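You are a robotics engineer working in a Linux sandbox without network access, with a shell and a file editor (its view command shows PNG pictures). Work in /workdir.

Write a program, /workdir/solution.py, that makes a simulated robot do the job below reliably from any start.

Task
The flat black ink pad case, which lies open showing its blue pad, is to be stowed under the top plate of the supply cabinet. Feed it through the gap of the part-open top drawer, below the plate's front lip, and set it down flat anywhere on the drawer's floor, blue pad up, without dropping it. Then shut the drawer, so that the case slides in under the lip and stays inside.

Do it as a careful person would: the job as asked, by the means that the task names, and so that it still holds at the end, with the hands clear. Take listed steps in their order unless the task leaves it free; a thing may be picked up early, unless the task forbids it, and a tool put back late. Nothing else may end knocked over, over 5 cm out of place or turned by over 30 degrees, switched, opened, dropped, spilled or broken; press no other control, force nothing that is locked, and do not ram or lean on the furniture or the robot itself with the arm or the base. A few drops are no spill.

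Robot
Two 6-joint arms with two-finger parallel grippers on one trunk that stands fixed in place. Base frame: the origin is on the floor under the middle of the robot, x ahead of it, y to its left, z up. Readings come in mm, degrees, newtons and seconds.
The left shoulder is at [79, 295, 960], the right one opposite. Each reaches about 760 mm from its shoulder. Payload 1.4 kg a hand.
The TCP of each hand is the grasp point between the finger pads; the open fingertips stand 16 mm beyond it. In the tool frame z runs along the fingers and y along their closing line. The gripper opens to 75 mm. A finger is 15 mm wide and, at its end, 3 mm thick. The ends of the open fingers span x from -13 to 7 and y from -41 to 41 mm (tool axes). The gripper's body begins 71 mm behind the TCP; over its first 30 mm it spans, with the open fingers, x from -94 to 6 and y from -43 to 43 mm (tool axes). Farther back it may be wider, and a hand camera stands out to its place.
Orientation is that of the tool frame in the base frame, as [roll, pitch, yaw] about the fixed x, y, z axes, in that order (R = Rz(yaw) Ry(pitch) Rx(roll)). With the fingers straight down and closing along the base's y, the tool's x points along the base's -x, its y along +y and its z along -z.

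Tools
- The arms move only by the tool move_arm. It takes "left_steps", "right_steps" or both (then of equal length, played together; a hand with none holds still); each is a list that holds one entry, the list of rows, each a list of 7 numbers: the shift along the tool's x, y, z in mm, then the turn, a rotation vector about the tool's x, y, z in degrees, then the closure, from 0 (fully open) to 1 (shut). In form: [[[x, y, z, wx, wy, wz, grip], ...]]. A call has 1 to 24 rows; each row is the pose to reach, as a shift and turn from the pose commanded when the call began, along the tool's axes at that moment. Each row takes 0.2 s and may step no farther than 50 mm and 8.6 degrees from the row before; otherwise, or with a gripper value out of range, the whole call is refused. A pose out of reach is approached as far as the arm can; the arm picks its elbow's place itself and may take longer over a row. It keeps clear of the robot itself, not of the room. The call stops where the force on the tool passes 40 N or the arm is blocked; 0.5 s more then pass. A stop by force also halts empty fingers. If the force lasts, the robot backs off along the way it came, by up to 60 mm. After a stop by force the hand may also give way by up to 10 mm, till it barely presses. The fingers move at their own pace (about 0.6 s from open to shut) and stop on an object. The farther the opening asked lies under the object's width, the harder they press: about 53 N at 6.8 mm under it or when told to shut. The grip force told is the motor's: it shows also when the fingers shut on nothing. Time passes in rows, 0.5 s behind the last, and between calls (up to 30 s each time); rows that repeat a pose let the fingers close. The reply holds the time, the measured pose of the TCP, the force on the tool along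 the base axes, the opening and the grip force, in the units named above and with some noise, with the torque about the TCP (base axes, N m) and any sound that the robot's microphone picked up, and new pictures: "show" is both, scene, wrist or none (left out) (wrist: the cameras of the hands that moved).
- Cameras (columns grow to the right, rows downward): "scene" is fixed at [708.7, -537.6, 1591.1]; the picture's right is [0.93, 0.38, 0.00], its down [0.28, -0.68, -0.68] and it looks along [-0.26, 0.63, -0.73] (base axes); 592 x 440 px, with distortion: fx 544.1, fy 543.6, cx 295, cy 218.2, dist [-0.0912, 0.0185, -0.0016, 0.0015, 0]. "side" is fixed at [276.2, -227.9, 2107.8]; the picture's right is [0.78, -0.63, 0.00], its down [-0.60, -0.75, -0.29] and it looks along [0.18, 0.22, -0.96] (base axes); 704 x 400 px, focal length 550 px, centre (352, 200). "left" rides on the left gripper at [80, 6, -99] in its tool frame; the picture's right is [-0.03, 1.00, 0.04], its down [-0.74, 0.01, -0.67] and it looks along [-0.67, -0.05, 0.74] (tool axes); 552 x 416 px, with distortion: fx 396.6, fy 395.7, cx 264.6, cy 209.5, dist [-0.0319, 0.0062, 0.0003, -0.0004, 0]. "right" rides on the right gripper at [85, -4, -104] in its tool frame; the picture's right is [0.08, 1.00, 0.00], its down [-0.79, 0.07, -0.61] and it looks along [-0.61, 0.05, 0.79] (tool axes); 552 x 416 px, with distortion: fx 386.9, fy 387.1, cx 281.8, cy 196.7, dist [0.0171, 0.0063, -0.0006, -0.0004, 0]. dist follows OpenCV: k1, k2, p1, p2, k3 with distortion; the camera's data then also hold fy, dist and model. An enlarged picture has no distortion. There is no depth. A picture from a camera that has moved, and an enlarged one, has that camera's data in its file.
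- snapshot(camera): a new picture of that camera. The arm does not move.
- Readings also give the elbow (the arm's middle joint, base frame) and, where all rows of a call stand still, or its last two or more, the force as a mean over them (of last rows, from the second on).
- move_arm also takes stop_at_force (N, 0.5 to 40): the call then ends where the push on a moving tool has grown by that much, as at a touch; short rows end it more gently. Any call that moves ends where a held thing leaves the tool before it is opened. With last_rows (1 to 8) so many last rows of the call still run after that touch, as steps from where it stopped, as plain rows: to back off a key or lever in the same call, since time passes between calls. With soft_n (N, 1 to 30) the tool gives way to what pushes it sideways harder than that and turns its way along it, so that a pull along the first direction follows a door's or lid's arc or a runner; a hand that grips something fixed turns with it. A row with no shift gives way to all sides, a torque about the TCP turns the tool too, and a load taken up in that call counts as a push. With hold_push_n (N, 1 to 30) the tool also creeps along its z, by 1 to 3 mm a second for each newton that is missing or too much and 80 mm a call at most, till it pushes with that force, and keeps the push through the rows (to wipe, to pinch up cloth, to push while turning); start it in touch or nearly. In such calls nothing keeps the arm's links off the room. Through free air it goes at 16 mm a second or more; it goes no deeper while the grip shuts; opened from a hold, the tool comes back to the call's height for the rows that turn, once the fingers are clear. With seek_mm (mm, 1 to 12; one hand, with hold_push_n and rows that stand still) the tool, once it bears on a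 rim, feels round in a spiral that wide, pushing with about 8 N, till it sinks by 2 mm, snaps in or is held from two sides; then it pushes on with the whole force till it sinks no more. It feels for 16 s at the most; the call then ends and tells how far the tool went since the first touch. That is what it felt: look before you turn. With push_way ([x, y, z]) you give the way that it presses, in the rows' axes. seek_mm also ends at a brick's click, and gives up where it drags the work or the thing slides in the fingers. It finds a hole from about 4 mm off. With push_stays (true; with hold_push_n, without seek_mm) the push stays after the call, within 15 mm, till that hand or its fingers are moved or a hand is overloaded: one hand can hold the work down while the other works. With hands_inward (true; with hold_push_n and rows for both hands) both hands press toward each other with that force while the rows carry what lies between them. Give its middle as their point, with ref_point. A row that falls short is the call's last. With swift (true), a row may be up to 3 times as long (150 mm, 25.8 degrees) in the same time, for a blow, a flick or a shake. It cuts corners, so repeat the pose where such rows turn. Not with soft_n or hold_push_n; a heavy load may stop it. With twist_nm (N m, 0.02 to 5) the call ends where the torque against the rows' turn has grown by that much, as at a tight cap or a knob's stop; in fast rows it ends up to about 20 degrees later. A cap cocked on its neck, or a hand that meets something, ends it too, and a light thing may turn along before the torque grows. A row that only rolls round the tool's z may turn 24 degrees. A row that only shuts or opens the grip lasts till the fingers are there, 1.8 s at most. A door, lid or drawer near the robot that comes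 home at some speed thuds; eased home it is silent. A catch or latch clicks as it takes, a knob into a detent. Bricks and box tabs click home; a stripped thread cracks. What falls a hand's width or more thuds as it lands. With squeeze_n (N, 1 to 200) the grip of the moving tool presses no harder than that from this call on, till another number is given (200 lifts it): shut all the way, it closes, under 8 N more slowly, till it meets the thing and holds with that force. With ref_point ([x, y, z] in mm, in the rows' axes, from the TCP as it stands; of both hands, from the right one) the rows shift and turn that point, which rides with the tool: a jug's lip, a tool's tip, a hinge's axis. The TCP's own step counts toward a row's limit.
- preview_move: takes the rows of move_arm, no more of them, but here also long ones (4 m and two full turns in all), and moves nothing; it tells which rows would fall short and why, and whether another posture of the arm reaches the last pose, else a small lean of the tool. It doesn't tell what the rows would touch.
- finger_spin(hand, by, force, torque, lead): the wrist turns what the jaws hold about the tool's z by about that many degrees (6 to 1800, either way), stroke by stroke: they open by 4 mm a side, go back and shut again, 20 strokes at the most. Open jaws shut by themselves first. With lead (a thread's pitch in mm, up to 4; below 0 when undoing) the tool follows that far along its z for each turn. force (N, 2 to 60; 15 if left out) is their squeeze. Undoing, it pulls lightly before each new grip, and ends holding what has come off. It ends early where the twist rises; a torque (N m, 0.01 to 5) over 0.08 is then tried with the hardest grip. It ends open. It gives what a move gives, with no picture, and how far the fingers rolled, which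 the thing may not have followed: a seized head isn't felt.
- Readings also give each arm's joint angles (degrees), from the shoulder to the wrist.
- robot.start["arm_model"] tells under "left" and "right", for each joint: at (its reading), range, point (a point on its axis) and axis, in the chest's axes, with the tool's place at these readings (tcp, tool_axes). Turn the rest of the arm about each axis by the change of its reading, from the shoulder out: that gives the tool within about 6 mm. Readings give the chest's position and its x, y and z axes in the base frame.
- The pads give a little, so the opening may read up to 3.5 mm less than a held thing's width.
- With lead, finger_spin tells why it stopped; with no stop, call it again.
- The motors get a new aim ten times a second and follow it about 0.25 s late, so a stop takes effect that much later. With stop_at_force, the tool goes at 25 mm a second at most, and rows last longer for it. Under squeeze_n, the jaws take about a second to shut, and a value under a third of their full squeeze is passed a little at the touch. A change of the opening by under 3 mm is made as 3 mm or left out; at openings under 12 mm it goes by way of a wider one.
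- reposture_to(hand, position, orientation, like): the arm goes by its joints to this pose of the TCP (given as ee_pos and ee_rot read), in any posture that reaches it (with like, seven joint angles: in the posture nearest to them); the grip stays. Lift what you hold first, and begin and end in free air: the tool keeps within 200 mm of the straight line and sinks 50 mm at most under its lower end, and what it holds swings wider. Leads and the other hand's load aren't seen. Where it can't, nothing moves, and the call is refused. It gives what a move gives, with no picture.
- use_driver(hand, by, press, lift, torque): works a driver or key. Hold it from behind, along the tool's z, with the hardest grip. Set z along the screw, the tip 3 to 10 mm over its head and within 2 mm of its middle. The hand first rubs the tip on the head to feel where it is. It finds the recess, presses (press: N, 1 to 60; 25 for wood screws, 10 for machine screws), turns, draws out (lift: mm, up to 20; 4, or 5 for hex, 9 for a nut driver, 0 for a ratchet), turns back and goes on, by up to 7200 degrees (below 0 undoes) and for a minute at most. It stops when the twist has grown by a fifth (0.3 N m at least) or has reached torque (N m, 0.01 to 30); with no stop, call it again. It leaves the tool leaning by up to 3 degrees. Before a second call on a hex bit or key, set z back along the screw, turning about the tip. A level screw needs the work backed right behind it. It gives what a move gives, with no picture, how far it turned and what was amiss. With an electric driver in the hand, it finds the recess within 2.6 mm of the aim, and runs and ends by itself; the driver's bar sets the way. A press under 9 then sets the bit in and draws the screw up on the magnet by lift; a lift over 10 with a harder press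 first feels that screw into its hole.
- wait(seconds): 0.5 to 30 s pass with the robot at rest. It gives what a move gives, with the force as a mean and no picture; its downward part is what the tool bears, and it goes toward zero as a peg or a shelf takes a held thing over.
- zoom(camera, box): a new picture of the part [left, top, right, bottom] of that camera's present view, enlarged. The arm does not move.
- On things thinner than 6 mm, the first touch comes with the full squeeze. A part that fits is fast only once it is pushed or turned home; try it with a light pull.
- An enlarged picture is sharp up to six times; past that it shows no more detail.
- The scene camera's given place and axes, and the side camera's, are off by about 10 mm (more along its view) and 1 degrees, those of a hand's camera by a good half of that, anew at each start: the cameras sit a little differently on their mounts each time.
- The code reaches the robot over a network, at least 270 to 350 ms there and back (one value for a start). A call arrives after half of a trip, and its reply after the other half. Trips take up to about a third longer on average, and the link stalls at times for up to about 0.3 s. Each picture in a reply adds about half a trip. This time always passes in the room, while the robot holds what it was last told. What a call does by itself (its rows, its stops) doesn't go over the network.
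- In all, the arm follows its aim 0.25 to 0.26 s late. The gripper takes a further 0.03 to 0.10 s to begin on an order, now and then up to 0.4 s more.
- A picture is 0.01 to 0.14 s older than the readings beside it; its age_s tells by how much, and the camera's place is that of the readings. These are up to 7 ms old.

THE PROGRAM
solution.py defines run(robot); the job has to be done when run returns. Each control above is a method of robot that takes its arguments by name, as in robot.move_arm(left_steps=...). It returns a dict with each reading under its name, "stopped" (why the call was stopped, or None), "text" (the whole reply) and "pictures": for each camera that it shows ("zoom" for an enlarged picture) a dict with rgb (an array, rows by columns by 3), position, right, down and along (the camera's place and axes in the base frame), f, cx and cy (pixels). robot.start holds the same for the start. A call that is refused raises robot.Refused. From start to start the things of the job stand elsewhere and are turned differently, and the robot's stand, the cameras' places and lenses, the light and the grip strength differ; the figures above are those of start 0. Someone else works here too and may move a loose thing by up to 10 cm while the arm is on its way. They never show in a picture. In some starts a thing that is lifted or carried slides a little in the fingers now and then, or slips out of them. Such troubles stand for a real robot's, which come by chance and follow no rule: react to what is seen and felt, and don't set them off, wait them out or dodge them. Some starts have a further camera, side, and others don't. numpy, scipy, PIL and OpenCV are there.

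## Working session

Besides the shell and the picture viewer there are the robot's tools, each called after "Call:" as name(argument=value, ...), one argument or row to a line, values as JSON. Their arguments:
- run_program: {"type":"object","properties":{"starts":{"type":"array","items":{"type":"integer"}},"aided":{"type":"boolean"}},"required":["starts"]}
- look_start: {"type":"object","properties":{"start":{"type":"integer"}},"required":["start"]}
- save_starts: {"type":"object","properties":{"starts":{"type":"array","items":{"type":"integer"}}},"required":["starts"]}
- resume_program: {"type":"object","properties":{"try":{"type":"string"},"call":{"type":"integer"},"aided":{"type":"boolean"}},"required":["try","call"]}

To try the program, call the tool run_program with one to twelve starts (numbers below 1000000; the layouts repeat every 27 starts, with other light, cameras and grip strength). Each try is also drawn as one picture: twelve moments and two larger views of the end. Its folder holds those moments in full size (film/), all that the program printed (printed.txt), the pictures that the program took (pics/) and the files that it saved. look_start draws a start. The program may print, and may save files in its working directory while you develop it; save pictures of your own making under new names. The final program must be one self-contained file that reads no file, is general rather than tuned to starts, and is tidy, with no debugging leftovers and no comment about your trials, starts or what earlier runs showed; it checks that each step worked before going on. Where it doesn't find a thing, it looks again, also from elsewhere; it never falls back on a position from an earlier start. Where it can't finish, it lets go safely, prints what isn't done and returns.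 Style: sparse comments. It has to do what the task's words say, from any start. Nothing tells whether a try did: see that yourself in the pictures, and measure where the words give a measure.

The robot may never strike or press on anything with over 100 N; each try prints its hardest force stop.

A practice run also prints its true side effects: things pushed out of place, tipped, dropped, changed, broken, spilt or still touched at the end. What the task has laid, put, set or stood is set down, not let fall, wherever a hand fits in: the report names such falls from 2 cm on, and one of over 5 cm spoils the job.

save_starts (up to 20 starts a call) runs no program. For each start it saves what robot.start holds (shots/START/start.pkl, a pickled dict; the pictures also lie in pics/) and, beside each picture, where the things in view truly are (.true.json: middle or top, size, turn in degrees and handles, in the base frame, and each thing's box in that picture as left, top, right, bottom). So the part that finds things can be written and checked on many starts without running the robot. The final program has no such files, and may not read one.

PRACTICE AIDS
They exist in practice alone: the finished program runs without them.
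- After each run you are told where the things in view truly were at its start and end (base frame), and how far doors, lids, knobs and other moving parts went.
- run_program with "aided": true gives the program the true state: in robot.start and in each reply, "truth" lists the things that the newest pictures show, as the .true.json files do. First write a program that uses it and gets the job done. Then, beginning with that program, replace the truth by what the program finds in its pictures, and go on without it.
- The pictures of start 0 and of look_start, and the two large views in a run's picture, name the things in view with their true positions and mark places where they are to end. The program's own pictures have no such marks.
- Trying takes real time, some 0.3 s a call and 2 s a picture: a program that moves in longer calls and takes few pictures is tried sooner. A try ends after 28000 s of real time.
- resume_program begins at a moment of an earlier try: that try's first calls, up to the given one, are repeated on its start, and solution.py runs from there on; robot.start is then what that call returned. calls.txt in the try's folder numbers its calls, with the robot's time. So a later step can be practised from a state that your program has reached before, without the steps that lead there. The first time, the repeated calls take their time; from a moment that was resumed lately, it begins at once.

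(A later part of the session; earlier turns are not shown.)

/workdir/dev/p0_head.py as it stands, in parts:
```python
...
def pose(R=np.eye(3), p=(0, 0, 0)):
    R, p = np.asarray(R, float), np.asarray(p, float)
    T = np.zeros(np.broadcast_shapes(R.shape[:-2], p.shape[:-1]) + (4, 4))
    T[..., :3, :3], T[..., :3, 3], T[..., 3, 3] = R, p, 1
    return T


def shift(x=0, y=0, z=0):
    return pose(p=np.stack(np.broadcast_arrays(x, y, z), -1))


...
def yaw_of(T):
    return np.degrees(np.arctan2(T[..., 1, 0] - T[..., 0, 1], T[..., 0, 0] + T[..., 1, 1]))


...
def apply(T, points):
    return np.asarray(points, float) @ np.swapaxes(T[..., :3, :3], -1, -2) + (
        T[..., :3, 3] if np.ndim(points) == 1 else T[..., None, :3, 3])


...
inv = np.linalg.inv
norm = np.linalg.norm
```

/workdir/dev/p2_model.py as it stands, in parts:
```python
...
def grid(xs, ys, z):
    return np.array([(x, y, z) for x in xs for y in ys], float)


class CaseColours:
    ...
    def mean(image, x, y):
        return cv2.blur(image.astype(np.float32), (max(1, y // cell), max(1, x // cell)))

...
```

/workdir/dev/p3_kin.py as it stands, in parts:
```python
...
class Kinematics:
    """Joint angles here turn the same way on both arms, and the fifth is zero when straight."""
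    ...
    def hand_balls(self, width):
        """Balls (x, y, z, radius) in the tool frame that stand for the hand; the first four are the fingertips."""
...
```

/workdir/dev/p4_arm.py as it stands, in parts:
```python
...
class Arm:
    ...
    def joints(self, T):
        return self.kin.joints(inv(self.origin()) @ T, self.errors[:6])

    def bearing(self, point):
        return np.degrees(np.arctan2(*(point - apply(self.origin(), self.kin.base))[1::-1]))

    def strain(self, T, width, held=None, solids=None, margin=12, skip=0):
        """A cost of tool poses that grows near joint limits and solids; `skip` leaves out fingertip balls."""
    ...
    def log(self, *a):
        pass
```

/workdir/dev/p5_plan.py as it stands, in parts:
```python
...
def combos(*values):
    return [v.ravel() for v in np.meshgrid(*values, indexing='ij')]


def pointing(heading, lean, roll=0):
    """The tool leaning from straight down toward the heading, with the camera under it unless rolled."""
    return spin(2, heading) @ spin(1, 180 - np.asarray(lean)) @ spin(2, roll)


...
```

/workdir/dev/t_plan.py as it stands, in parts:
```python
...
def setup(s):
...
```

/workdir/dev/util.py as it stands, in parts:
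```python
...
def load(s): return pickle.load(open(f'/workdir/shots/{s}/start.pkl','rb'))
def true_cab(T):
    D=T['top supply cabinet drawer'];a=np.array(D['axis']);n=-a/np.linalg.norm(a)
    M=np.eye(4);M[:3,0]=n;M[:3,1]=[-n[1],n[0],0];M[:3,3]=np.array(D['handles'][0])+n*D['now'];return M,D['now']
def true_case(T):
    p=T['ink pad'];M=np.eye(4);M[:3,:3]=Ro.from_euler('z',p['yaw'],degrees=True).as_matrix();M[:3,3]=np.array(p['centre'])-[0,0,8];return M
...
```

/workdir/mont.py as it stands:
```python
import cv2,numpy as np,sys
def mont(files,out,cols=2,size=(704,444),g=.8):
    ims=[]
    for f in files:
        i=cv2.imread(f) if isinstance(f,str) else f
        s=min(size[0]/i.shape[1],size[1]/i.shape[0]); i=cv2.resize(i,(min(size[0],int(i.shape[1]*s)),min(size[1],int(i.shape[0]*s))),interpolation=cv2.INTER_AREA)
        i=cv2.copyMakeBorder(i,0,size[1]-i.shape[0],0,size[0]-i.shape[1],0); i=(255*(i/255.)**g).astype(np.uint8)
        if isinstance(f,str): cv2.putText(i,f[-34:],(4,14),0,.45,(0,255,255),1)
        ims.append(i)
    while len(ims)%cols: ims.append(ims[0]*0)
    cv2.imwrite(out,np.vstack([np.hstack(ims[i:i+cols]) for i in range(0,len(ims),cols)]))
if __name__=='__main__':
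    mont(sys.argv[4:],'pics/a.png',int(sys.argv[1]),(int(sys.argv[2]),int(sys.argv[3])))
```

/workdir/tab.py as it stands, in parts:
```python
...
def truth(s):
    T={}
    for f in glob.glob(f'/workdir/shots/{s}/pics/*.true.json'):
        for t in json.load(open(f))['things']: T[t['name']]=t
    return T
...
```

```bash
cd /workdir/dev && cat p2_model.py
```

```text
# ---------------------------------------------------------------- shapes

FLOOR = -137.5          # the drawer's floor, under the plate's top
FRONT = 11.0            # the shut drawer's face, behind the plate's edge
CARCASS = np.array([box(0, 585, -307.5, 307.5, -24, 0),
                    box(30, 580, -300, -282, -420, -24), box(30, 580, 282, 300, -420, -24),
                    box(FRONT, 29, -298, 298, -420, -172)])
DRAWER = np.array([box(FRONT, 29, -298, 298, -169, -29.5),
                   box(29, 300, 255.5, 267.5, -146, -60.5), box(29, 300, -267.5, -255.5, -146, -60.5),
                   box(28, 41, -256, 256, -146, -60.5), box(28, 530, -257, 257, -146, FLOOR),
                   box(-32, -20, -102, 102, -107, -95)])
CASE = np.array([box(-49.5, 49.5, -67, -6.5, 2, 13.8),
                 box(-54.6, 54.6, -72.3, -70.1, 0, 15.8), box(-54.6, 54.6, -3.6, -1.4, 0, 15.8),
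                 box(-54.6, -52.4, -72.3, -1.4, 0, 15.8), box(52.4, 54.6, -72.3, -1.4, 0, 15.8),
                 box(-55, 55, 2.4, 71.1, 0, 8.4), box(-54.2, 54.2, -71.5, 70.7, 1, 6)])
FINGER = np.array([[3.6, 22.4, -47], [3.5, 7.4, -11.2], [3.6, 2.5, 15.6], [2.8, 0, 16.2], [-8.8, 0, 16],
                   [-31.2, 0.5, -10.2]])
FINGER_LINES = np.stack([FINGER[:-1], FINGER[1:]], 1)


def level_of(case):
    return 0 if case[2, 3] > FLOOR / 2 else FLOOR


def corners(b):
    return np.array(list(itertools.product(*zip(*b))), float)


def hand_parts(width):
    """Convex parts of fingers and gripper body in the tool frame."""
    cuts = [box(-9, 3.5, 0, 2.6, 16, 16), box(-32, 4, 0, 7.5, -11, -11), box(-54, 4, 0, 16, -31, -31),
            box(-90, 4, 0, 23.5, -49, -49), box(-90, 4, 0, 23.5, -72, -72)]
    parts = [(np.vstack([corners(a), corners(b)]) + (0, width / 2, 0)) * (1, mirror, 1)
             for a, b in zip(cuts, cuts[1:]) for mirror in (1, -1)]
    return parts + [corners(box(-94, 6, -43, 43, -101, -64)),
                    corners(box(-44, 6, -62, 62, -72, -55))]


def carcass_edges(opening, step=9):
    def edges(eye):
        solid = np.concatenate([CARCASS, [box(31, 579, -299, 299, -900, -23)], DRAWER - (opening, 0, 0)])
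        points, ways, k, _ = box_edges(solid, eye, step)
        keep = (k < len(CARCASS)) & (points[:, 0] < 560) & (points[:, 2] > -400)
        return points[keep], ways[keep], np.zeros(keep.sum())
    return edges


def drawer_edges(opening, step=9):
    def edges(eye):
        solid = np.concatenate([DRAWER, CARCASS + (opening, 0, 0)])
        points, ways, k, _ = box_edges(solid, eye, step)
        keep = (k < 3) & (points[:, 0] < opening + 25)
        return points[keep], ways[keep], np.zeros(keep.sum())
    return edges


def case_edges(eye):
    """The shell's edges against the background (sign 1 or -1, by side) and against the pad (2 or -2)."""
    points, ways, k, _ = box_edges(CASE, eye, 3, skip=4)
    points, ways = points[k < len(CASE) - 1], ways[k < len(CASE) - 1]
    side = unit(np.cross(ways, points - eye))

    def shown(through):
        way = (through - eye)[:, None] + 1e-9
        a, b = (CASE[:, 0] - eye) / way, (CASE[:, 1] - eye) / way
        enter, leave = np.minimum(a, b).max(-1), np.maximum(a, b).min(-1)
        return (enter < leave).any(1) * np.where(np.where(enter < leave, enter, np.inf).argmin(1) > 0, 1, -1)

    sign = shown(points - 0.15 * side) - shown(points + 0.15 * side)
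    keep = (sign != 0) & (sign == shown(points - 1.2 * side) - shown(points + 1.2 * side))
    keep &= (points[:, 2] > 1) | (np.arange(len(points)) % 5 == 0)      # shadows blur the lower edges
    return points[keep], ways[keep], sign[keep]


def under_plate(case):
    def edges(eye):
        points, ways, sign = case_edges(eye)
        keep = ~blocked(apply(case, eye), apply(case, points), CARCASS[:1])
        return points[keep], ways[keep], sign[keep]
    return edges


def finger_edges(width):
    def edges(eye):
        points, ways, signs = [], [], []
        for mirror, line in itertools.product((1, -1), FINGER_LINES):
            a, b = (line + (0, width / 2, 0)) * (1, mirror, 1)
            core = np.array([0, (width / 2 + 3.5) * mirror, -4])
            for t in np.linspace(0.2, 0.8, 5) if norm(b - a) < 5 else np.linspace(0.1, 0.9, 12):
                points.append(a + t * (b - a))
                ways.append(unit(b - a))
                signs.append(np.sign(np.cross(b - a, a - eye) @ (a - core)))
        return np.array(points), np.array(ways), np.array(signs)
    return edges


# ---------------------------------------------------------------- fitting shapes to edges

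FAINT = 0.008           # the weakest slope that counts as an edge


@dataclass
class Fit:
    x: np.ndarray
    cover: np.ndarray
    matched: np.ndarray     # edge points of each shape
    seen: np.ndarray
    surprise: float

    @property
    def merit(self):
        return self.matched.sum() - 0.3 * self.seen.sum() - 0.7 * self.surprise

    def share(self, k, least):
        return self.matched[k].sum() / max(self.seen[k].sum(), least)


def small(x):
    return pose(turned(x[..., 3:6]), x[..., :3])


def spreads(*values):
    return np.diag(np.square(np.hstack(values), dtype=float))


def edge_profiles(view, shapes, place, x, reach):
    """For all edge points in view: their shape, the edge strength across them, and how x moves them."""
    nudged = [place(x + 0.01 * e) for e in np.eye(len(x))]
    owner, strength, J = [np.zeros(0, int)], [np.zeros((0, 2 * reach + 1))], [np.zeros((0, len(x)))]
    for k, (shape, T) in enumerate(zip(shapes, place(x))):
        points, ways, sign = shape(inv(T)[:3, 3])
        uv, normal = edge_normals(view, T, points, ways)
        keep = view.sees(uv) & (apply(T, points)[:, 2] > 40)
        keep[1:] &= np.diff(np.cumsum(np.minimum(norm(np.diff(uv, axis=0), axis=1) / view.spacing, 1)) // 1,
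                            prepend=0) > 0
        if keep.any():
            points, sign, uv, normal = points[keep], sign[keep, None], uv[keep], normal[keep]
            slope, tinted = slopes(view.shade, uv, normal, reach), np.abs(sign[:, 0]) == 2
            if tinted.any():
                slope[tinted] = slopes(view.tint, uv[tinted], normal[tinted], reach)
            seen = view.sees(uv[:, None] + np.arange(-reach, reach + 1)[:, None] * normal[:, None], 1)
            owner.append(np.full(len(uv), k))
            strength.append(np.where(sign == 0, np.abs(slope), sign * slope / 4) * seen)
            J.append(np.array([((view.pixels(apply(P[k], points)) - uv) * normal).sum(1) / 0.01 for P in nudged]).T)
    return np.concatenate(owner), np.vstack(strength), np.vstack(J)


def leap(view, shapes, place, x, cover, reach, seed):
    """A wide random search around x for the best match of edges."""
    _, strength, J = edge_profiles(view, shapes, place, x, reach)
    if len(J) < 8:
        return x
    merit = np.sqrt(ramp(strength, FAINT, 8 * FAINT)) * (strength == ndimage.maximum_filter1d(strength, 5))
    merit = ndimage.grey_dilation(merit, size=(1, 3))
    root = np.linalg.cholesky(cover + 1e-9 * np.eye(len(x)))
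    _, gains, axes = np.linalg.svd(J @ root, full_matrices=False)
    root = root @ axes[:max(1, (gains > np.sqrt(len(J))).sum())].T
    moves = (J @ root).astype(np.float32)
    random = np.random.default_rng(seed)
    best = np.zeros((1, root.shape[1]))
    for stride, blur in zip((1, 0.45, 0.25, 0.15, 0.08, 0.04), np.array([1, 0.7, 0.5, 0.3, 0.2, 0.1]) * reach / 5 + 2):
        slide = np.abs(np.arange(-int(blur), int(blur) + 1))[None] / blur
        soft = np.pad(ndimage.grey_dilation(merit, structure=-slide), ((0, 0), (1, 1)))
        tries = best[random.integers(len(best), size=2500)] + stride * random.normal(size=(2500, root.shape[1]))
        at = np.clip(tries.astype(np.float32) @ moves.T + reach + 1.5, 0, 2 * reach + 2).astype(int)
        score = soft[np.arange(len(J)), at].mean(1) - 0.006 * (tries ** 2).sum(1)
        best = tries[np.argsort(-score)[:40]]
    return x + root @ best[0]


def align(view, shapes, place, cover, reaches, x=None):
    """Fits shapes to the picture's edges.

    place(x) gives each shape's pose in the camera's frame, and cover the covariance of x about zero.
    """
    x = np.zeros(len(cover)) if x is None else np.array(x, float)
    prior = inv(cover)
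    for reach in reaches:
        owner, strength, J = edge_profiles(view, shapes, place, x, reach)
        offset, weight = nearest_peak(strength, FAINT)
        step = np.zeros(len(x))
        for scale in np.array([1, 0.6, 0.4, 0.3, 0.3]) * reach:
            w = weight / (1 + ((offset - J @ step) / scale) ** 2) ** 2 / (4 + reach)
            H = J.T @ (J * w[:, None]) + prior
            step = np.linalg.solve(H, J.T @ (w * offset) - prior @ x)
        x = x + step
    hit = (np.abs(offset - J @ step) < 1.5) & (weight > 0.4)
    return Fit(x, inv(H), np.bincount(owner[hit], minlength=len(shapes)),
               np.bincount(owner, minlength=len(shapes)), x @ prior @ x)


def search_edges(view, shapes, place, cover, reach, seeds=2, near=False):
    """The best of several fits: from the guess itself and from wide searches around it."""
    x = np.zeros(len(cover))
    starts = [x] + [leap(view, shapes, place, x, cover, reach, k) for k in range(seeds)]
    fits = [align(view, shapes, place, cover, (9, 6, 4, 3), start) for start in starts]
    if near:
        fits += [align(view, shapes, place, cover, (30, 18, 10, 6, 4, 3), fit.x) for fit in fits]
    return max(fits, key=lambda fit: fit.merit)


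# ---------------------------------------------------------------- finding things

def calibrate_camera(view, tool, width):
    """The true camera pose in the tool frame, from the outline of the open fingers, and how well it fits."""
    T = inv(view.T) @ tool
    shape = finger_edges(width)
    points, ways, sign = shape(inv(T)[:3, 3])
    normal = edge_normals(view, T, points, ways)[1] * sign[:, None] * 3
    gray = cv2.GaussianBlur(view.log.mean(2), (0, 0), 1.5)
    tries = np.array(list(itertools.product(np.arange(-19, 19.1, 1.2), np.arange(-19, 19.1, 1.2),
                                            np.arange(-26, 26.1, 2))))
    uv = view.pixels(apply(T, points) + tries[:, None])
    step = np.clip(sample(gray, uv + normal) - sample(gray, uv - normal), -0.1, 0.6)
    score = np.sqrt(np.maximum(step.reshape(len(tries), 2, -1).mean(2), 0)).sum(1)
    x = np.r_[T[:3, :3].T @ tries[score.argmax()], 0, 0, 0]
    fit = align(view, [shape], lambda x: [T @ small(x)], spreads([7] * 3, [0.5] * 3), (7, 5, 4, 3), x)
    return inv(T @ small(fit.x)), fit.share(0, 80)


def grid(xs, ys, z):
    return np.array([(x, y, z) for x in xs for y in ys], float)


class CaseColours:
    """Scores poses of the case by the colours that its pad, its lid and its surroundings would have."""

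    RING = np.vstack([grid((-60, 60), np.linspace(-66, 66, 7), 0), grid(np.linspace(-48, 48, 5), (-77, 77), 0)])
    SPOTS = (grid(np.linspace(-45, 45, 6), np.linspace(-62, -12, 4), 14.1),
             np.vstack([grid(np.linspace(-50, 50, 5), np.linspace(7, 67, 4), 8.6),
                        grid((-53.5, 53.5), (-55, -20), 16.1), grid((-30, 30), (-70.5, -3), 16.1)]), RING)

    def __init__(self, view):
        self.view = view
        rel = view.tone
        self.blue = ramp(rel[..., 2] - rel[..., 0], 0.1, 0.22) * ramp(rel[..., 2], -1.5, -1.2) * (view.hidden == 0)
        dark = ramp(-rel.mean(2), 0.4, 0.65) * (1 - self.blue)
        maps = (2 * self.blue - 1, 1.4 * dark - 1, 0.3 - 0.7 * dark - 1.3 * self.blue)
        self.maps = [np.pad((m * (view.hidden == 0))[1:-1, 1:-1], 1).astype(np.float32) for m in maps]

    def score(self, poses):
        """The poses, in the camera's frame, have to be turned much alike."""
        eye = inv(poses[len(poses) // 2])[:3, 3]
        total = np.zeros(len(poses))
        for spots, colour in zip(self.SPOTS, self.maps):
            spots = spots[~blocked(eye, spots, CASE)]
            if len(spots):
                total += sample(colour, self.view.pixels(apply(poses, spots))).mean(1)
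        return total

    def polish(self, T, spread, rounds=7):
        random = np.random.default_rng(0)
        mean, cover = np.zeros(6), np.diag(np.square(spread))
        for _ in range(rounds):
            x = random.multivariate_normal(mean, cover, 800)
            score = self.score(T @ pose(turned(x[:, 3:]), x[:, :3])) - 0.01 * ((x / spread) ** 2).sum(1)
            best = x[np.argsort(-score)[:50]]
            mean, cover = best.mean(0), np.cov(best.T) + 0.1 * cover
        return T @ small(mean)

    def pad_spots(self, frame, level, doubt=0):
        """Where in the cabinet the blue pixels would be, if they showed a case at that level."""
        rows, columns = np.nonzero(self.blue[::3, ::3] > 0.5)
        if not len(rows):
            return np.zeros((0, 3))
        eye = inv(frame)[:3, 3]
        rays = self.view.rays(np.c_[columns, rows] * 3) @ frame[:3, :3]
        rays = rays[rays[:, 2] < -0.05]
        spots = np.vstack([eye + rays * (level + 14 + z - eye[2]) / rays[:, 2:]
                           for z in np.linspace(-1.5, 1.5, 5) * doubt])
        possible = ~blocked(eye, spots, CARCASS[:1]) if level else spots[:, 0] > -40
        spots = spots[possible & (np.abs(spots[:, :2] - (150, 0)) < (450, 350)).all(1)]
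        return np.unique(np.round(spots / (5, 5, 0.5)), axis=0) * (5, 5, 0.5)

    def search(self, frame, level, doubt):
        """The likeliest poses of a case that lies at that level."""
        spots = np.random.default_rng(0).permutation(self.pad_spots(frame, level, doubt))[:3000]
        if len(spots) < 8:
            return []
        scores, best = np.zeros(60), []
        for k in range(60):
            poses = frame @ pose(rot('z', 6 * k), spots) @ shift(0, 37, -14)
            score = self.score(poses)
            scores[k] = score.max()
            best.append(poses[score.argmax()])
        peaks = scores == ndimage.maximum_filter1d(scores, 13, mode='wrap')
        return [best[k] for k in np.argsort(-scores) if peaks[k]][:3]


def level_line_angles(view):
    """The commonest directions, modulo 90, that the picture's straight edges have if they are level."""
    gx, gy = cv2.Scharr(view.shade, -1, 1, 0) / 32, cv2.Scharr(view.shade, -1, 0, 1) / 32
    xx, xy, yy = (cv2.GaussianBlur(m, (0, 0), 3) for m in (gx * gx, gx * gy, gy * gy))
    straight = np.hypot(xx - yy, 2 * xy) > 0.85 * (xx + yy)
    pale = ndimage.maximum_filter(view.pale, 5) > 0.8
    rows, columns = np.nonzero(straight & pale & (np.hypot(gx, gy) > 0.025) & (view.hidden == 0))
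    angle = 0.5 * np.arctan2(2 * xy, xx - yy)[rows, columns]
    uv = np.c_[columns, rows]
    across = np.cross(view.rays(uv), view.rays(uv + np.c_[-np.sin(angle), np.cos(angle)])) @ view.T[:3, :3].T
    votes = np.bincount(np.round(np.degrees(np.arctan2(across[:, 1], across[:, 0]))).astype(int) % 90,
                        np.abs(unit(across)[:, 2]) * norm(unit(across)[:, :2], axis=1), 90)
    votes = ndimage.gaussian_filter1d(votes, 1.5, mode='wrap')
    return np.argsort(-votes * (votes == ndimage.maximum_filter1d(votes, 9, mode='wrap')))[:2]


def cabinet_guesses(view, height):
    """Rough poses and openings, from the lines of plate and drawer in top-down copies of the picture."""
    cell, guesses = 6, []
    ticks = np.arange(-1500, 1500, cell)
    plane = np.stack(np.broadcast_arrays(ticks[:, None], ticks, 0), -1)
    openings = np.arange(90, 290, cell)
    gray = view.log.mean(2)

    def at(image, x, y):
        return np.roll(image, (-round(x / cell), -round(y / cell)), (0, 1))

    def mean(image, x, y):
        return cv2.blur(image.astype(np.float32), (max(1, y // cell), max(1, x // cell)))

    for yaw in (level_line_angles(view)[:, None] + np.arange(0, 360, 90)).ravel():
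        if abs(wrap(yaw)) > 125:
            continue
        uv = {z: view.project(apply(flat(0, 0, height + z, yaw), plane)) for z in (0, -27, -60, -101, -169)}

        def top_down(image, z):
            return sample(image, uv[z]) * view.sees(uv[z])

        def lines(z, axis, length):
            slope = ramp(np.abs(np.gradient(sample(gray, uv[z]), axis=axis)), 0.015, 0.08) * view.sees(uv[z])
            return mean(ndimage.maximum_filter1d(slope, 3, axis), length * axis, length * (1 - axis))

        sides, rim, walls = lines(0, 1, 400), lines(-27, 0, 590), lines(-60, 1, 110)
        score = lines(0, 0, 610) + 0.6 * rim + at(sides, 200, 307) + at(sides, 200, -307)
        score -= 2 * at(mean(top_down(1 - view.pale, 0), 400, 600), 200, 0)
        drawer = 0.5 * (at(rim, 11, 0) + at(rim, 29, 0) + at(walls, 85, 262) + at(walls, 85, -262)
                        + at(lines(-169, 0, 590), 11, 0))
        drawer += 1.5 * at(mean(ndimage.maximum_filter1d(top_down(view.warm, -101), 5, 0), 0, 200), -26, 0)
        drawer = np.array([at(drawer, -o, 0) for o in openings])
        places = apply(flat(0, 0, 0, yaw), plane)
        score = (score + drawer.max(0)) * (places[..., 0] > 150) * (norm(places, axis=2) < 1200)
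        score *= score == ndimage.maximum_filter(score, 7)
        for i, j in zip(*np.unravel_index(np.argsort(-score, axis=None)[:4], score.shape)):
            guesses.append((score[i, j], flat(*places[i, j, :2], height, yaw), openings[drawer[:, i, j].argmax()]))
    return [g[1:] for g in sorted(guesses, key=lambda g: -g[0])[:6]]


@dataclass
class Sighting:
    """The cabinet as one fixed camera has it."""
    T: np.ndarray
    opening: float
    fit: Fit
    merit: float

    @property
    def sure(self):
        return self.fit.share(0, 120) > 0.7 and self.fit.share(1, 100) > 0.7 and self.merit > 140


def fit_cabinet(view, T, opening, slack=1.0, travel=15):
    def place(x):
        local = inv(view.T) @ T @ small(x)
        return [local, local @ shift(-opening - x[6])]

    def lacks(colour, T, points):
        uv = view.pixels(apply(T, points))
        return np.mean((1 - sample(colour, uv)) * view.sees(uv))

    cover = spreads([18 * slack] * 3, np.array([0.6, 0.6, 1.2]) * slack, travel)
    fit = search_edges(view, [carcass_edges(opening), drawer_edges(opening)], place, cover, 30)
    plate, drawer = place(fit.x)
    handle = grid([-26], np.linspace(-90, 90, 19), -101)
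    handle = handle[~blocked(inv(drawer)[:3, 3], handle, DRAWER[:1])]
    merit = fit.merit - 300 * lacks(view.pale, plate, grid(range(10, 400, 30), range(-300, 301, 30), 0))
    if len(handle):
        merit -= 120 * lacks(ndimage.maximum_filter(view.warm, 5), drawer, handle)
    return Sighting(T @ small(fit.x), opening + fit.x[6], fit, merit)


def find_cabinet(view, height, others=()):
    best = max((fit_cabinet(view, *guess) for guess in [*others, *cabinet_guesses(view, height)]),
               key=lambda s: s.merit)
    for _ in range(2):
        T = flat(*best.T[:3, 3], yaw_of(best.T))
        best = max((fit_cabinet(view, T @ shift(plate), best.opening + plate - drawer)
                    for plate, drawer in ((0, 0), (30, 0), (-30, 0), (0, 30), (0, -30))), key=lambda s: s.merit)
    return best


def find_case(view, frame, spread, slack, known=None):
    """The case's pose, if it is in view, and how well its edges fit. `frame` is the cabinet as the camera has it.

    The colours are matched within `spread` of lying flat, and then the edges within `slack` of that.
    """
    colours, options = CaseColours(view), []
    guesses = [(colours.polish(guess, np.array(spread)), 0)
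               for level in (0, FLOOR) for guess in colours.search(frame, level, spread[2])]
    for guess, bonus in guesses if known is None else [*guesses, (frame @ known, 25)]:
        case = inv(frame) @ guess
        shape = under_plate(case) if level_of(case) else case_edges
        fit = search_edges(view, [shape], lambda x: [guess @ small(x)], spreads(slack), 25, near=True)
        T = guess @ small(fit.x)
        score = colours.score(T[None])[0]
        options.append((fit.merit + 60 * score + bonus, T, score, fit.share(0, 70)))
    _, T, score, quality = max(options, key=lambda option: option[0], default=(0, None, 0, 0))
    log('   case', round(score, 2), round(quality, 2), [round(o[0]) for o in options])
    return (T, quality) if quality > 0.8 - 0.3 * ramp(score, 0, 0.8) else (None, 0)


def find_clutter(view, cabinet, opening, level, case):
    """Boxes around the other things that stand on the plate (level 0) or on the drawer's floor."""
    cell = 4
    xs = np.arange(20, 420, cell) if level == 0 else np.arange(55 - opening, 160, cell)
    ys = np.arange(-284, 285, cell) if level == 0 else np.arange(-244, 245, cell)
    frame = inv(view.T) @ cabinet
    points, eye = grid(xs, ys, level + 1), inv(frame)[:3, 3]
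    solids = np.concatenate([CARCASS, (DRAWER - (opening, 0, 0))[[0, 1, 2, 3, 5]]]) + [(-5, -5, -5), (5, 5, 0)]
    seen = view.sees(view.pixels(apply(frame, points))) & ~blocked(eye, points, solids)
    if case is not None:
        seen &= ~blocked(apply(inv(case), eye), apply(inv(case), points), np.array([box(-66, 66, -83, 83, -9, 22)]))
    if level:
        seen &= sample(view.rgb, view.pixels(apply(frame, points))).max(1) < 250
    if seen.sum() < 200:
        return []
    hue = cv2.GaussianBlur(view.log @ np.float32([0.6, 0.4, -1]), (0, 0), 1.2)
    hue -= np.median(sample(hue, view.pixels(apply(frame, points[seen]))))
    boxes, column = [], seen
    for height in (2, 14) if level else (2, 25, 50, 75):
        uv = view.pixels(apply(frame, points + (0, 0, height)))
        column = column & (np.abs(sample(hue, uv)) > (0.09 if level else 0.22))
        labels, _ = ndimage.label(ndimage.binary_closing(np.pad(column.reshape(len(xs), -1), 4), iterations=3))
        for k, (i, j) in enumerate(ndimage.find_objects(labels[4:-4, 4:-4])):
            if (labels == k + 1).sum() >= (16 if height == 2 else 2):
                boxes.append(box(xs[i][0] - 6, xs[i][-1] + 6, ys[j][0] - 6, ys[j][-1] + 6, level, level + height + 25))
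    return boxes
```

```bash
cd /workdir && ls runs/024_start39/pics | head; python3 mont.py 2 592 440 runs/024_start39/pics/000_scene.png runs/024_start63/pics/000_scene.png; for s in runs/02[34]_start*; do echo -n "$s: "; ls $s/pics | grep 000_ | grep png | tr '\n' ' '; echo; done
```

```text
000_left.json
000_left.png
000_right.json
000_right.png
000_scene.json
000_scene.png
000_side.json
000_side.png
001_scene.json
001_scene.png
runs/023_start10: 000_left.png 000_right.png 000_scene.png 000_side.png 
runs/023_start11: 000_left.png 000_right.png 000_scene.png 000_side.png 
runs/023_start12: 000_left.png 000_right.png 000_scene.png 000_side.png 
runs/023_start13: 000_left.png 000_right.png 000_scene.png 000_side.png 
runs/023_start14: 000_left.png 000_right.png 000_scene.png 000_side.png 
runs/023_start15: 000_left.png 000_right.png 000_scene.png 000_side.png 
runs/023_start23: 000_left.png 000_right.png 000_scene.png 000_side.png 
runs/023_start24: 000_left.png 000_right.png 000_scene.png 000_side.png 
runs/023_start41: 000_left.png 000_right.png 000_scene.png 000_side.png 
runs/023_start7: 000_left.png 000_right.png 000_scene.png 000_side.png 
runs/023_start9: 000_left.png 000_right.png 000_scene.png 000_side.png 
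runs/023_start97: 000_left.png 000_right.png 000_scene.png 000_side.png 
runs/024_start25: 000_left.png 000_right.png 000_scene.png 000_side.png 
runs/024_start26: 000_left.png 000_right.png 000_scene.png 000_side.png 
runs/024_start30: 000_left.png 000_right.png 000_scene.png 000_side.png 
runs/024_start39: 000_left.png 000_right.png 000_scene.png 000_side.png 
runs/024_start50: 000_left.png 000_right.png 000_scene.png 000_side.png 
runs/024_start61: 000_left.png 000_right.png 000_scene.png 000_side.png 
runs/024_start63: 000_left.png 000_right.png 000_scene.png 000_side.png 
runs/024_start69: 000_left.png 000_right.png 000_scene.png 000_side.png 
runs/024_start72: 000_left.png 000_right.png 000_scene.png 000_side.png 
runs/024_start89: 000_left.png 000_right.png 000_scene.png 000_side.png 
runs/024_start94: 000_left.png 000_right.png 000_scene.png 000_side.png 
runs/024_start96: 000_left.png 000_right.png 000_scene.png 000_side.png 
```

View /workdir/pics/a.png

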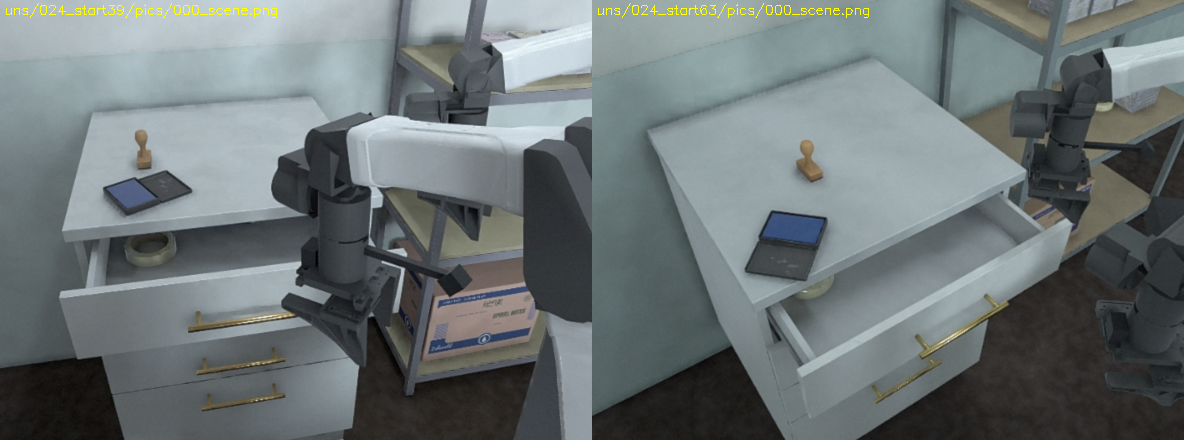

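```bash
cd /workdir/dev && cat > x_reach.py <<'E'
from t_plan import *
n=0
for s in range(100):
    n+='side' in load(s)['pictures']
print('with side',n)
rows=[]
for s in range(100):
    d=load(s);Tr=truth(s);C=true_case(Tr);M,o=true_cab(Tr);M=M@shift(26,0,101.3)
    best=None
    for h in('left','right'):
        k=Kinematics(d,h)
        P=apply(C,grid(np.linspace(-55,55,23),np.linspace(-72,72,29),0));dist=norm((P-k.base)[:,:2],axis=1)
        r=(round(norm((C[:3,3]-k.base)[:2])),round(dist.min()),s,s%27,h,k.base,round(C[2,3]),apply(inv(C),P[dist.argmin()])[:2],(inv(M)@C)[:2,3],round(o))
        if best is None or r[0]<best[0]:best=r
    rows.append(best)
for r in sorted(rows,key=lambda r:-r[0])[:20]:print(*r)
E
python3 x_reach.py
```

```text
with side 100
910 822 39 12 right [  60.1 -300.1  960. ] 902 [55. 72.] [106.8 152.7] 164
813 746 63 9 right [  60.1 -300.1  960.1] 894 [-55. -72.] [ 81.9 201.5] 156
806 740 86 5 right [  60.  -300.1  960.1] 905 [55. 72.] [ 92.3 245.8] 220
777 700 38 11 right [  60.  -300.1  959.8] 895 [-55.  72.] [ 80.7 172.6] 206
749 659 21 21 right [  60.  -300.   959.9] 903 [-55.  72.] [ 83.6 219.8] 212
749 659 48 21 right [  60.1 -299.9  959.9] 907 [-55.  72.] [ 83.8 219.7] 218
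731 654 89 8 right [  60.  -300.   959.7] 892 [-55.  72.] [ 71.5 179.7] 185
725 636 40 13 left [ 60.1 299.9 960.1] 896 [-55. -72.] [ 97.  182.1] 185
725 636 94 13 left [ 60.  300.  959.8] 895 [-55. -72.] [ 97.  182.1] 185
687 618 41 14 left [ 59.9 299.9 960. ] 891 [-55. -72.] [73.4 45.1] 220
684 606 19 19 left [ 60.1 300.1 960. ] 900 [55. 72.] [ 68.4 182.8] 175
666 576 81 0 left [ 60.  300.  959.9] 892 [-55.  72.] [71.9 81.8] 162
656 567 44 17 left [ 60.1 300.1 959.9] 895 [55. 72.] [62.3 39.7] 166
656 567 71 17 left [ 60.2 299.8 959.8] 888 [55. 72.] [61.4 39.4] 159
654 564 97 16 left [ 59.9 299.9 959.8] 908 [-55.  72.] [85.2 59.9] 185
650 560 95 14 right [  60.  -300.1  960. ] 905 [-55. -72.] [73.1 47. ] 222
649 562 72 18 left [ 60.  300.1 959.8] 907 [-55. -72.] [110.7  26.7] 154
649 562 99 18 left [ 60.  300.1 960. ] 891 [-55. -72.] [110.5  26.1] 150
648 576 69 15 left [ 60.1 300.  960. ] 905 [ -5. -72.] [114.9 119.6] 185
648 576 96 15 left [ 59.9 299.9 960.1] 904 [  0. -72.] [115.5 119.2] 172
```

```bash
cd /workdir && cat sl.sh; python3 - <<'E'
import glob,re,numpy as np
for f in sorted(glob.glob('runs/02[1-4]_start*/log.txt')):
    L=[l for l in open(f) if l.strip().startswith('held')]
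    out=[]
    for l in L:
        g=re.findall(r'\[([^\]]*)\]',l);m,s=float(g[0]),float(g[1]);x=np.array(g[2].split(),float)
        out.append(f'{np.linalg.norm(x[:3]):.0f}/{np.linalg.norm(x[3:]):.0f}'+('' if m/max(s,80)>.55 else '?'))
    print(f.split('/')[1],' '.join(out))
E
grep -h '!!' runs/02[1-4]_start*/log.txt | cut -c1-260 | head -30
```

```text
#!/bin/sh
# short log
r=$1; shift
for s in "$@"; do echo "== $s"; grep -v -e '^look' -e '^   ' -e '^s[ci][ed][ne]' /workdir/runs/${r}_start$s/log.txt | tr -s ' ' | sed -e 's,np.float64,,g' -e 's,\(\.[0-9][0-9]\)[0-9]*,\1,g' -e 's,array,,g' | cut -c1-200; done
021_start20 7/2 0/0 6/2 1/0 1/0 0/0 1/1 0/1
021_start21 3/2 1/1 0/0 0/0 1/1 0/0
021_start37 3/1 5/2 3/1 1/0 0/0 0/0
021_start51 5/2 1/0 1/0 0/0 0/0
021_start54 6/2 1/0 0/0 0/1 0/0 0/0
021_start59 5/2 5/2 6/2 4/5? 9/1? 4/6 1/0 0/0 1/1 0/0
022_start19 1/2? 3/3? 1/1? 2/1? 4/3 2/1 4/3 1/0 0/0 0/0 1/0 1/0
022_start27 4/3 0/0 0/0 0/0 0/0
022_start32 5/2 1/0 0/0 1/1 1/0
022_start38 4/2 2/0 1/0 0/0 0/0 0/0
022_start40 0/1? 0/1? 0/1? 0/1? 4/3 0/0 0/0 1/1 1/1 1/1
022_start41 
022_start8 4/2 1/0 3/2 1/0 1/0 0/0 0/0
022_start97 
023_start10 4/1 0/0 0/0 2/0 1/0
023_start11 5/1 1/1 2/0 1/1 1/0 1/0
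023_start12 5/1 0/0 0/0 0/0 0/1
023_start13 5/1 0/0 0/0 0/0 0/0
023_start14 4/1 0/0 0/0 1/0 1/0
023_start15 5/3 0/0 0/0 0/0 0/0
023_start23 4/1 0/0 2/1 2/1 0/0 0/0
023_start24 5/1 0/0 0/0 0/0 0/0
023_start41 2/2? 3/2? 1/2? 4/2 6/1 0/0 1/1 0/0 0/0 1/0
023_start7 5/1 1/0 1/0 1/1 0/0
023_start9 4/2 2/0 1/0 1/0 2/0 1/0
023_start97 3/2 2/0 1/0 1/0 1/0
024_start25 4/1 0/0 0/0 0/0 0/0
024_start26 6/1 0/0 0/0 0/0 0/0
024_start30 6/1 1/1 1/0 0/0 0/0
024_start39 
024_start50 3/1 1/0 4/2 2/1 2/0 0/0 1/1
024_start61 4/2 0/0 0/0 0/0 0/0
024_start63 
024_start69 5/2 1/0 0/0 0/0 0/0
024_start72 5/3 0/0 0/0 0/0 0/0 2/0
024_start89 5/1 0/0 1/0 2/1 4/2 1/0
024_start94 3/1 1/0? 5/9? 5/2 0/0 0/0 0/0 0/0 2/0
024_start96 5/2 1/1 4/3 1/0 0/0 0/0 0/1
```

```bash
cd /workdir/dev && cat ed.py; cat > x_far.py <<'E'
from t_plan import *
def drag_opts(arm, case):
    spots = np.vstack([grid((-49, -32, 0, 32, 49), (10, 28, 46, 65), 4), grid((-49, -30, 0, 30, 49), (-66, -40, -10), 15)])
    k, turn, lean, roll = combos(range(len(spots)), (-15,-10,-5, 0,5, 10,15), (40, 48, 54, 58,62,66,70,75,80), (-105, -90,-75, 0, 75, 90,105))
    points = apply(case, spots)[k]
    R = pointing(arm.bearing(case[:3, 3]) + turn, lean, roll)
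    tips = apply(R, arm.kin.hand_balls(0)[:4, :3])
    poses = pose(p=points - np.c_[tips[..., :2].mean(1), tips[..., 2].min(1)]) @ R
    cost = arm.strain(poses, 0, skip=8) + arm.strain(shift(z=30) @ poses, 0, skip=8)
    for j in range(len(spots)):
        i=np.where(k==j,cost,np.inf).argmin()
        if cost[i]<np.inf and k[i]==j:print(spots[j],points[i],turn[i],lean[i],roll[i],round(cost[i],1),*arm.joints(poses[i]))
for s in (63,86,38):
    room,arms=setup(s);print(s,room.case[:2,3],yaw_of(room.case),arms[1].bearing(room.case[:3,3]),arms[1].kin.low,arms[1].kin.high);drag_opts(arms[1],room.case)
E
python3 x_far.py; sh ../sl.sh 022 38;  sh ../sl.sh 024 50 94
```

```text
def sub(f,a,b,n=1):
    s=open(f).read();assert s.count(a)>=1,(f,a);open(f,'w').write(s.replace(a,b,n))
def cut(f,a,b,new):
    s=open(f).read();i=s.index(a);j=s.index(b,i) if b else len(s);open(f,'w').write(s[:i]+new+s[j:])
63 [ 81.9 201.5] 45.2188752351313 58.07596535535681 [-148.  -88.    2.  -88.  -88. -118.] [173. 118. 175.  88.  88. 118.]
[-49.  10.   4.] [ 40.3 173.8   4. ] -5 80 0 4.5 [ 15.3  75.   37.7 -12.6   8.3   1.5] 4.945610612897712
[-49.  28.   4.] [ 27.5 186.5   4. ] 0 80 0 7.1 [ 15.5  77.   33.7 -10.7   3.6   0.6] 2.8655390170189774
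[-49.  46.   4.] [ 14.7 199.1   4. ] 5 75 -105 8.9 [  19.5   80.2   34.3   -9.5    2.5 -104.3] 3.177841917929993
[-49.  65.   4.] [  1.2 212.5   4. ] 10 80 -90 6.4 [ 19.8  82.5  32.7 -15.2  -2.  -90.4] 2.4328566853169944
[-49. -66.  15.] [ 94.2 120.3  15. ] 10 66 -90 2.5 [  7.7  68.2  45.1   1.3 -12.9 -95.9] 9.687437948559113
[-49. -40.  15.] [ 75.7 138.6  15. ] -15 66 90 3.5 [ 9.5 70.1 41.3  3.1 11.5 95.2] 7.098094988057107
[-49. -10.  15.] [ 54.4 159.7  15. ] -15 75 75 3.0 [ 12.6  70.5  46.6 -11.6  15.2  79.2] 10.80999498682129
[-30. -66.  15.] [107.6 133.7  15. ] 10 70 -90 13.7 [  7.3  75.3  34.7   0.6 -13.6 -95.1] 3.3733408530984432
86 [ 92.3 245.8] -133.42607874009914 58.40602770022836 [-148.  -88.    2.  -88.  -88. -118.] [173. 118. 175.  88.  88. 118.]
[49. 10.  4.] [ 65.9 203.3   4. ] -15 80 0 3.7 [-31.8  71.5  42.2 -13.   19.    3.5] 7.661888655643406
[49. 28.  4.] [ 78.9 190.9   4. ] -15 62 90 11.7 [-37.7  71.2  35.5  12.   11.9  96.4] 3.7314400788363398
[49. 46.  4.] [ 92.  178.6   4. ] 10 62 -90 9.1 [-38.4  69.6  38.8  10.2 -10.8 -95.8] 5.571820512053239
[49. 65.  4.] [105.8 165.5   4. ] 10 62 -90 7.8 [-40.2  68.2  41.5   9.1 -12.4 -96.7] 7.193207212832192
[ 49. -66.  15.] [ 10.7 255.6  15. ] -15 80 75 2.5 [-28.2  75.3  39.3 -13.7  22.6  79.2] 5.83909048230904
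[ 49. -40.  15.] [ 29.5 237.7  15. ] -10 75 75 3.6 [-32.3  71.6  41.9  -8.1  13.4  78.7] 7.49481309309441
[ 49. -10.  15.] [ 51.3 217.1  15. ] -10 80 0 2.5 [-31.4  71.2  40.2 -11.1  14.6   2.6] 6.370866516738465
38 [ 80.7 172.6] 97.56636963754949 75.06110646659002 [-148.  -88.    2.  -88.  -88. -118.] [173. 118. 175.  88.  88. 118.]
[-49.  10.   4.] [ 77.2 122.7   4. ] -15 58 90 1.5 [-12.4  63.5  49.3   9.9  11.9  97.6] 12.967465930798948
[-49.  28.   4.] [ 59.4 120.3   4. ] 15 54 -90 1.2 [-10.6  64.   45.1  17.8 -11.4 -98.4] 9.689739046473141
[-49.  46.   4.] [ 41.5 117.9   4. ] -5 58 -105 0.5 [ -3.6  62.4  53.4   6.9  10.9 -98.1] 16.558949425258298
[-49.  65.   4.] [ 22.7 115.4   4. ] 5 54 -105 0.2 [  -4.5   59.3   56.    10.7    1.6 -103.8] 14.165824514204928
[-32.  10.   4.] [ 75.  139.5   4. ] -15 62 90 6.6 [-11.6  67.1  45.8   5.9  13.1  97.1] 10.201653181951643
[-32.  28.   4.] [ 57.2 137.2   4. ] 15 58 -90 2.9 [-10.2  67.1  42.3  13.3 -11.6 -97.4] 7.720200152130292
[-32.  46.   4.] [ 39.3 134.8   4. ] 0 58 -105 1.3 [  -4.5   66.1   46.2    9.9    5.9 -101.3] 10.498600296872564
[-32.  65.   4.] [ 20.5 132.3   4. ] 5 58 -105 0.5 [  -4.    62.6   53.1    6.3    2.1 -103.7] 14.30843988670452
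[ 0. 46.  4.] [ 35.1 166.5   4. ] -15 70 75 7.2 [-6.9 71.8 41.3 -1.9 18.4 82. ] 7.090110708226268
[ 0. 65.  4.] [ 16.3 164.    4. ] -15 80 0 3.4 [ -1.4  73.6  40.  -12.5  24.7   4.7] 6.249113835203036
[-49. -66.  15.] [152.6 132.7  15. ] -15 66 90 6.0 [-18.9  72.2  36.9   5.    6.9  93.1] 4.492297095034609
[-49. -40.  15.] [126.8 129.3  15. ] -15 66 90 2.2 [-16.7  66.7  48.   -0.3   9.   94. ] 11.911744093453729
[-49. -10.  15.] [ 97.1 125.3  15. ] -15 62 90 0.6 [-14.1  63.5  50.4   4.7  10.9  95.9] 13.845270122301224
[-30. -40.  15.] [124.3 148.1  15. ] -15 70 90 10.4 [-15.8  72.2  40.8  -2.6  10.1  93.7] 6.761088575737028
[-30. -10.  15.] [ 94.6 144.1  15. ] -15 66 90 2.6 [-13.2  68.3  44.7   1.6  12.1  95.5] 9.443785628548948
== 38
seen [ 79. 176.9 -0.8] 96.92 tilt 0.33
drags [(inf), (6.76)]
drag [-33.7 39.5 7.4] 58 [ 41. -356.9 0. ] (([ -4.3, 64.9, 47.6, 6.9, 6.2, -95.8]), (11.78))
touch [ 1.7 -0.3 11.7] [0.2 4. 1.5]
dragged [ -0.3 -3.9 -13.3] [-2.6 7.1 6.8]
seen [68.9 42.4 1.5] 120.51 tilt 0.37
plan right 2.5 [-28. 70.5 2. ] 41 False
touch [ 5.4 -4.7 2.6] [3.3 6.2 4.8]
grip 2.0
spot [ -77.9 -25. -131.1] 0.11 0.34 20.0
down [ -7.2 11.6 -133.7] 1.96 [-2. -2.6 2.9]
seen [ -6.5 3.5 -138.5] 89.61 tilt 0.72
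push right [inf 0.7] [ 9.9 -68.5 -62.8] [ 0.9 0.5 -0.2] [ 7. 48. 109. -46.6 61.1 -9.4]
pushed [ 2.1 -6.1 6.7] [-10.5 -0.8 -2.2]
opening 0.64
end time 172.4 calls 77
== 50
seen [110.4 95.2 -0.7] -39.06 tilt 0.42
plan 9.5 left [-28. 70.5 2. ] 41 (([ 90., 148.]), 1)
TROUBLE the case is no longer where it was
seen [205. 89.6 -1.3] -39.56 tilt 0.11
plan 11.9 left drag [-31.7 23.7 5.6] 54 (([ 62., 240.]), -40)
touch [ 6.5 -1.1 -2.6] [-0.7 0.7 2.6]
dragged [ -0.6 -0.4 -16.1] [ 2.5 -2.7 5.8]
seen [ 61.8 273.7 1.1] -16.93 tilt 1.44
plan 19.4 left drag [-4.7 19.7 4.1] 30 (([ 62., 240.]), -17)
touch [ 5.8 -1. 1.3] [ 4.6 -2.8 3.5]
dragged [ 0.1 -1.9 -0.5] [-6.1 6.1 0.3]
seen [ 61.9 239.1 -1. ] -15.15 tilt 0.19
plan 12.8 left [-54. 24. 2.] 29 (([ 62., 240.]), 65)
touch [ 1.1 -0.7 3. ] [ 5.3 -4.1 6.6]
grip 1.9
down [ 62.2 239.7 2.2] 0.81 [ 6.1 -6.4 4.4]
seen [ 64.8 239.5 -0.4] 66.06 tilt 0.54
plan 16.0 left [28. 70.5 2. ] 41 None
touch [-1.4 -1.7 3.1] [ 5.7 -0.6 4.2]
grip 1.9
spot [-101.3 0. -132. ] 5.35 4.14 20.0
down [ -35.8 -50.5 -134.5] 2.25 [ 3.2 -5.8 2.7]
seen [ -31.6 -49.2 -139. ] 76.91 tilt 0.65
push left [0.3 inf] [ 10.5 -1.9 -61.8] [ 1. -0.3 0. ] [-25.7 77.4 59. -43.4 -55.8 -2.6]
pushed [ 5.8 2. -2.6] [-10.3 12.3 5.5]
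opening 4.32
end time 240.5 calls 117
== 94
seen [ 94.5 184.4 0.5] -11.91 tilt 0.1
plan 14.2 left drag [-35.7 22.3 5.7] 58 (([90., 10.]), -12)
touch [ 2.7 4.8 -0.6] [-2.6 -1.6 3.3]
dragged [ 3.6 -5.4 -1.2] [6.8 3.7 5.2]
seen [92.7 4. -0.4] -12.48 tilt 0.54
plan 6.8 left [-28. 70.5 2. ] 60 (([ 62., -128.]), -32)
touch [3. 1.1 3.7] [4.2 3.4 2.1]
grip 2.0
down [ 67. -128.4 0.5] 2.67 [5.6 2.7 3. ]
seen [ 69.6 -120.9 -0.5] -32.45 tilt 0.43
plan 2.0 left [-54. 24. 2.] 41 None
touch [2.7 4.5 4. ] [10.8 0.6 3.5]
grip 2.0
spot [ -79. 75. -132.] 0.27 0.34 15.0
down [ -23.3 50.6 -135.3] 0.7 [-4.4 -0.7 4.1]
seen [ -20.7 53.1 -139.1] 0.48 tilt 0.34
push left [0.3 inf] [ 8.7 138. -73.6] [ 1. 0. -0.2] [ 49. 57.5 91.5 -45.7 43.1 9.4]
pushed [ 1.3 -0.3 -3.2] [-15. -7. 7.1]
opening 2.19
end time 197.4 calls 99
```

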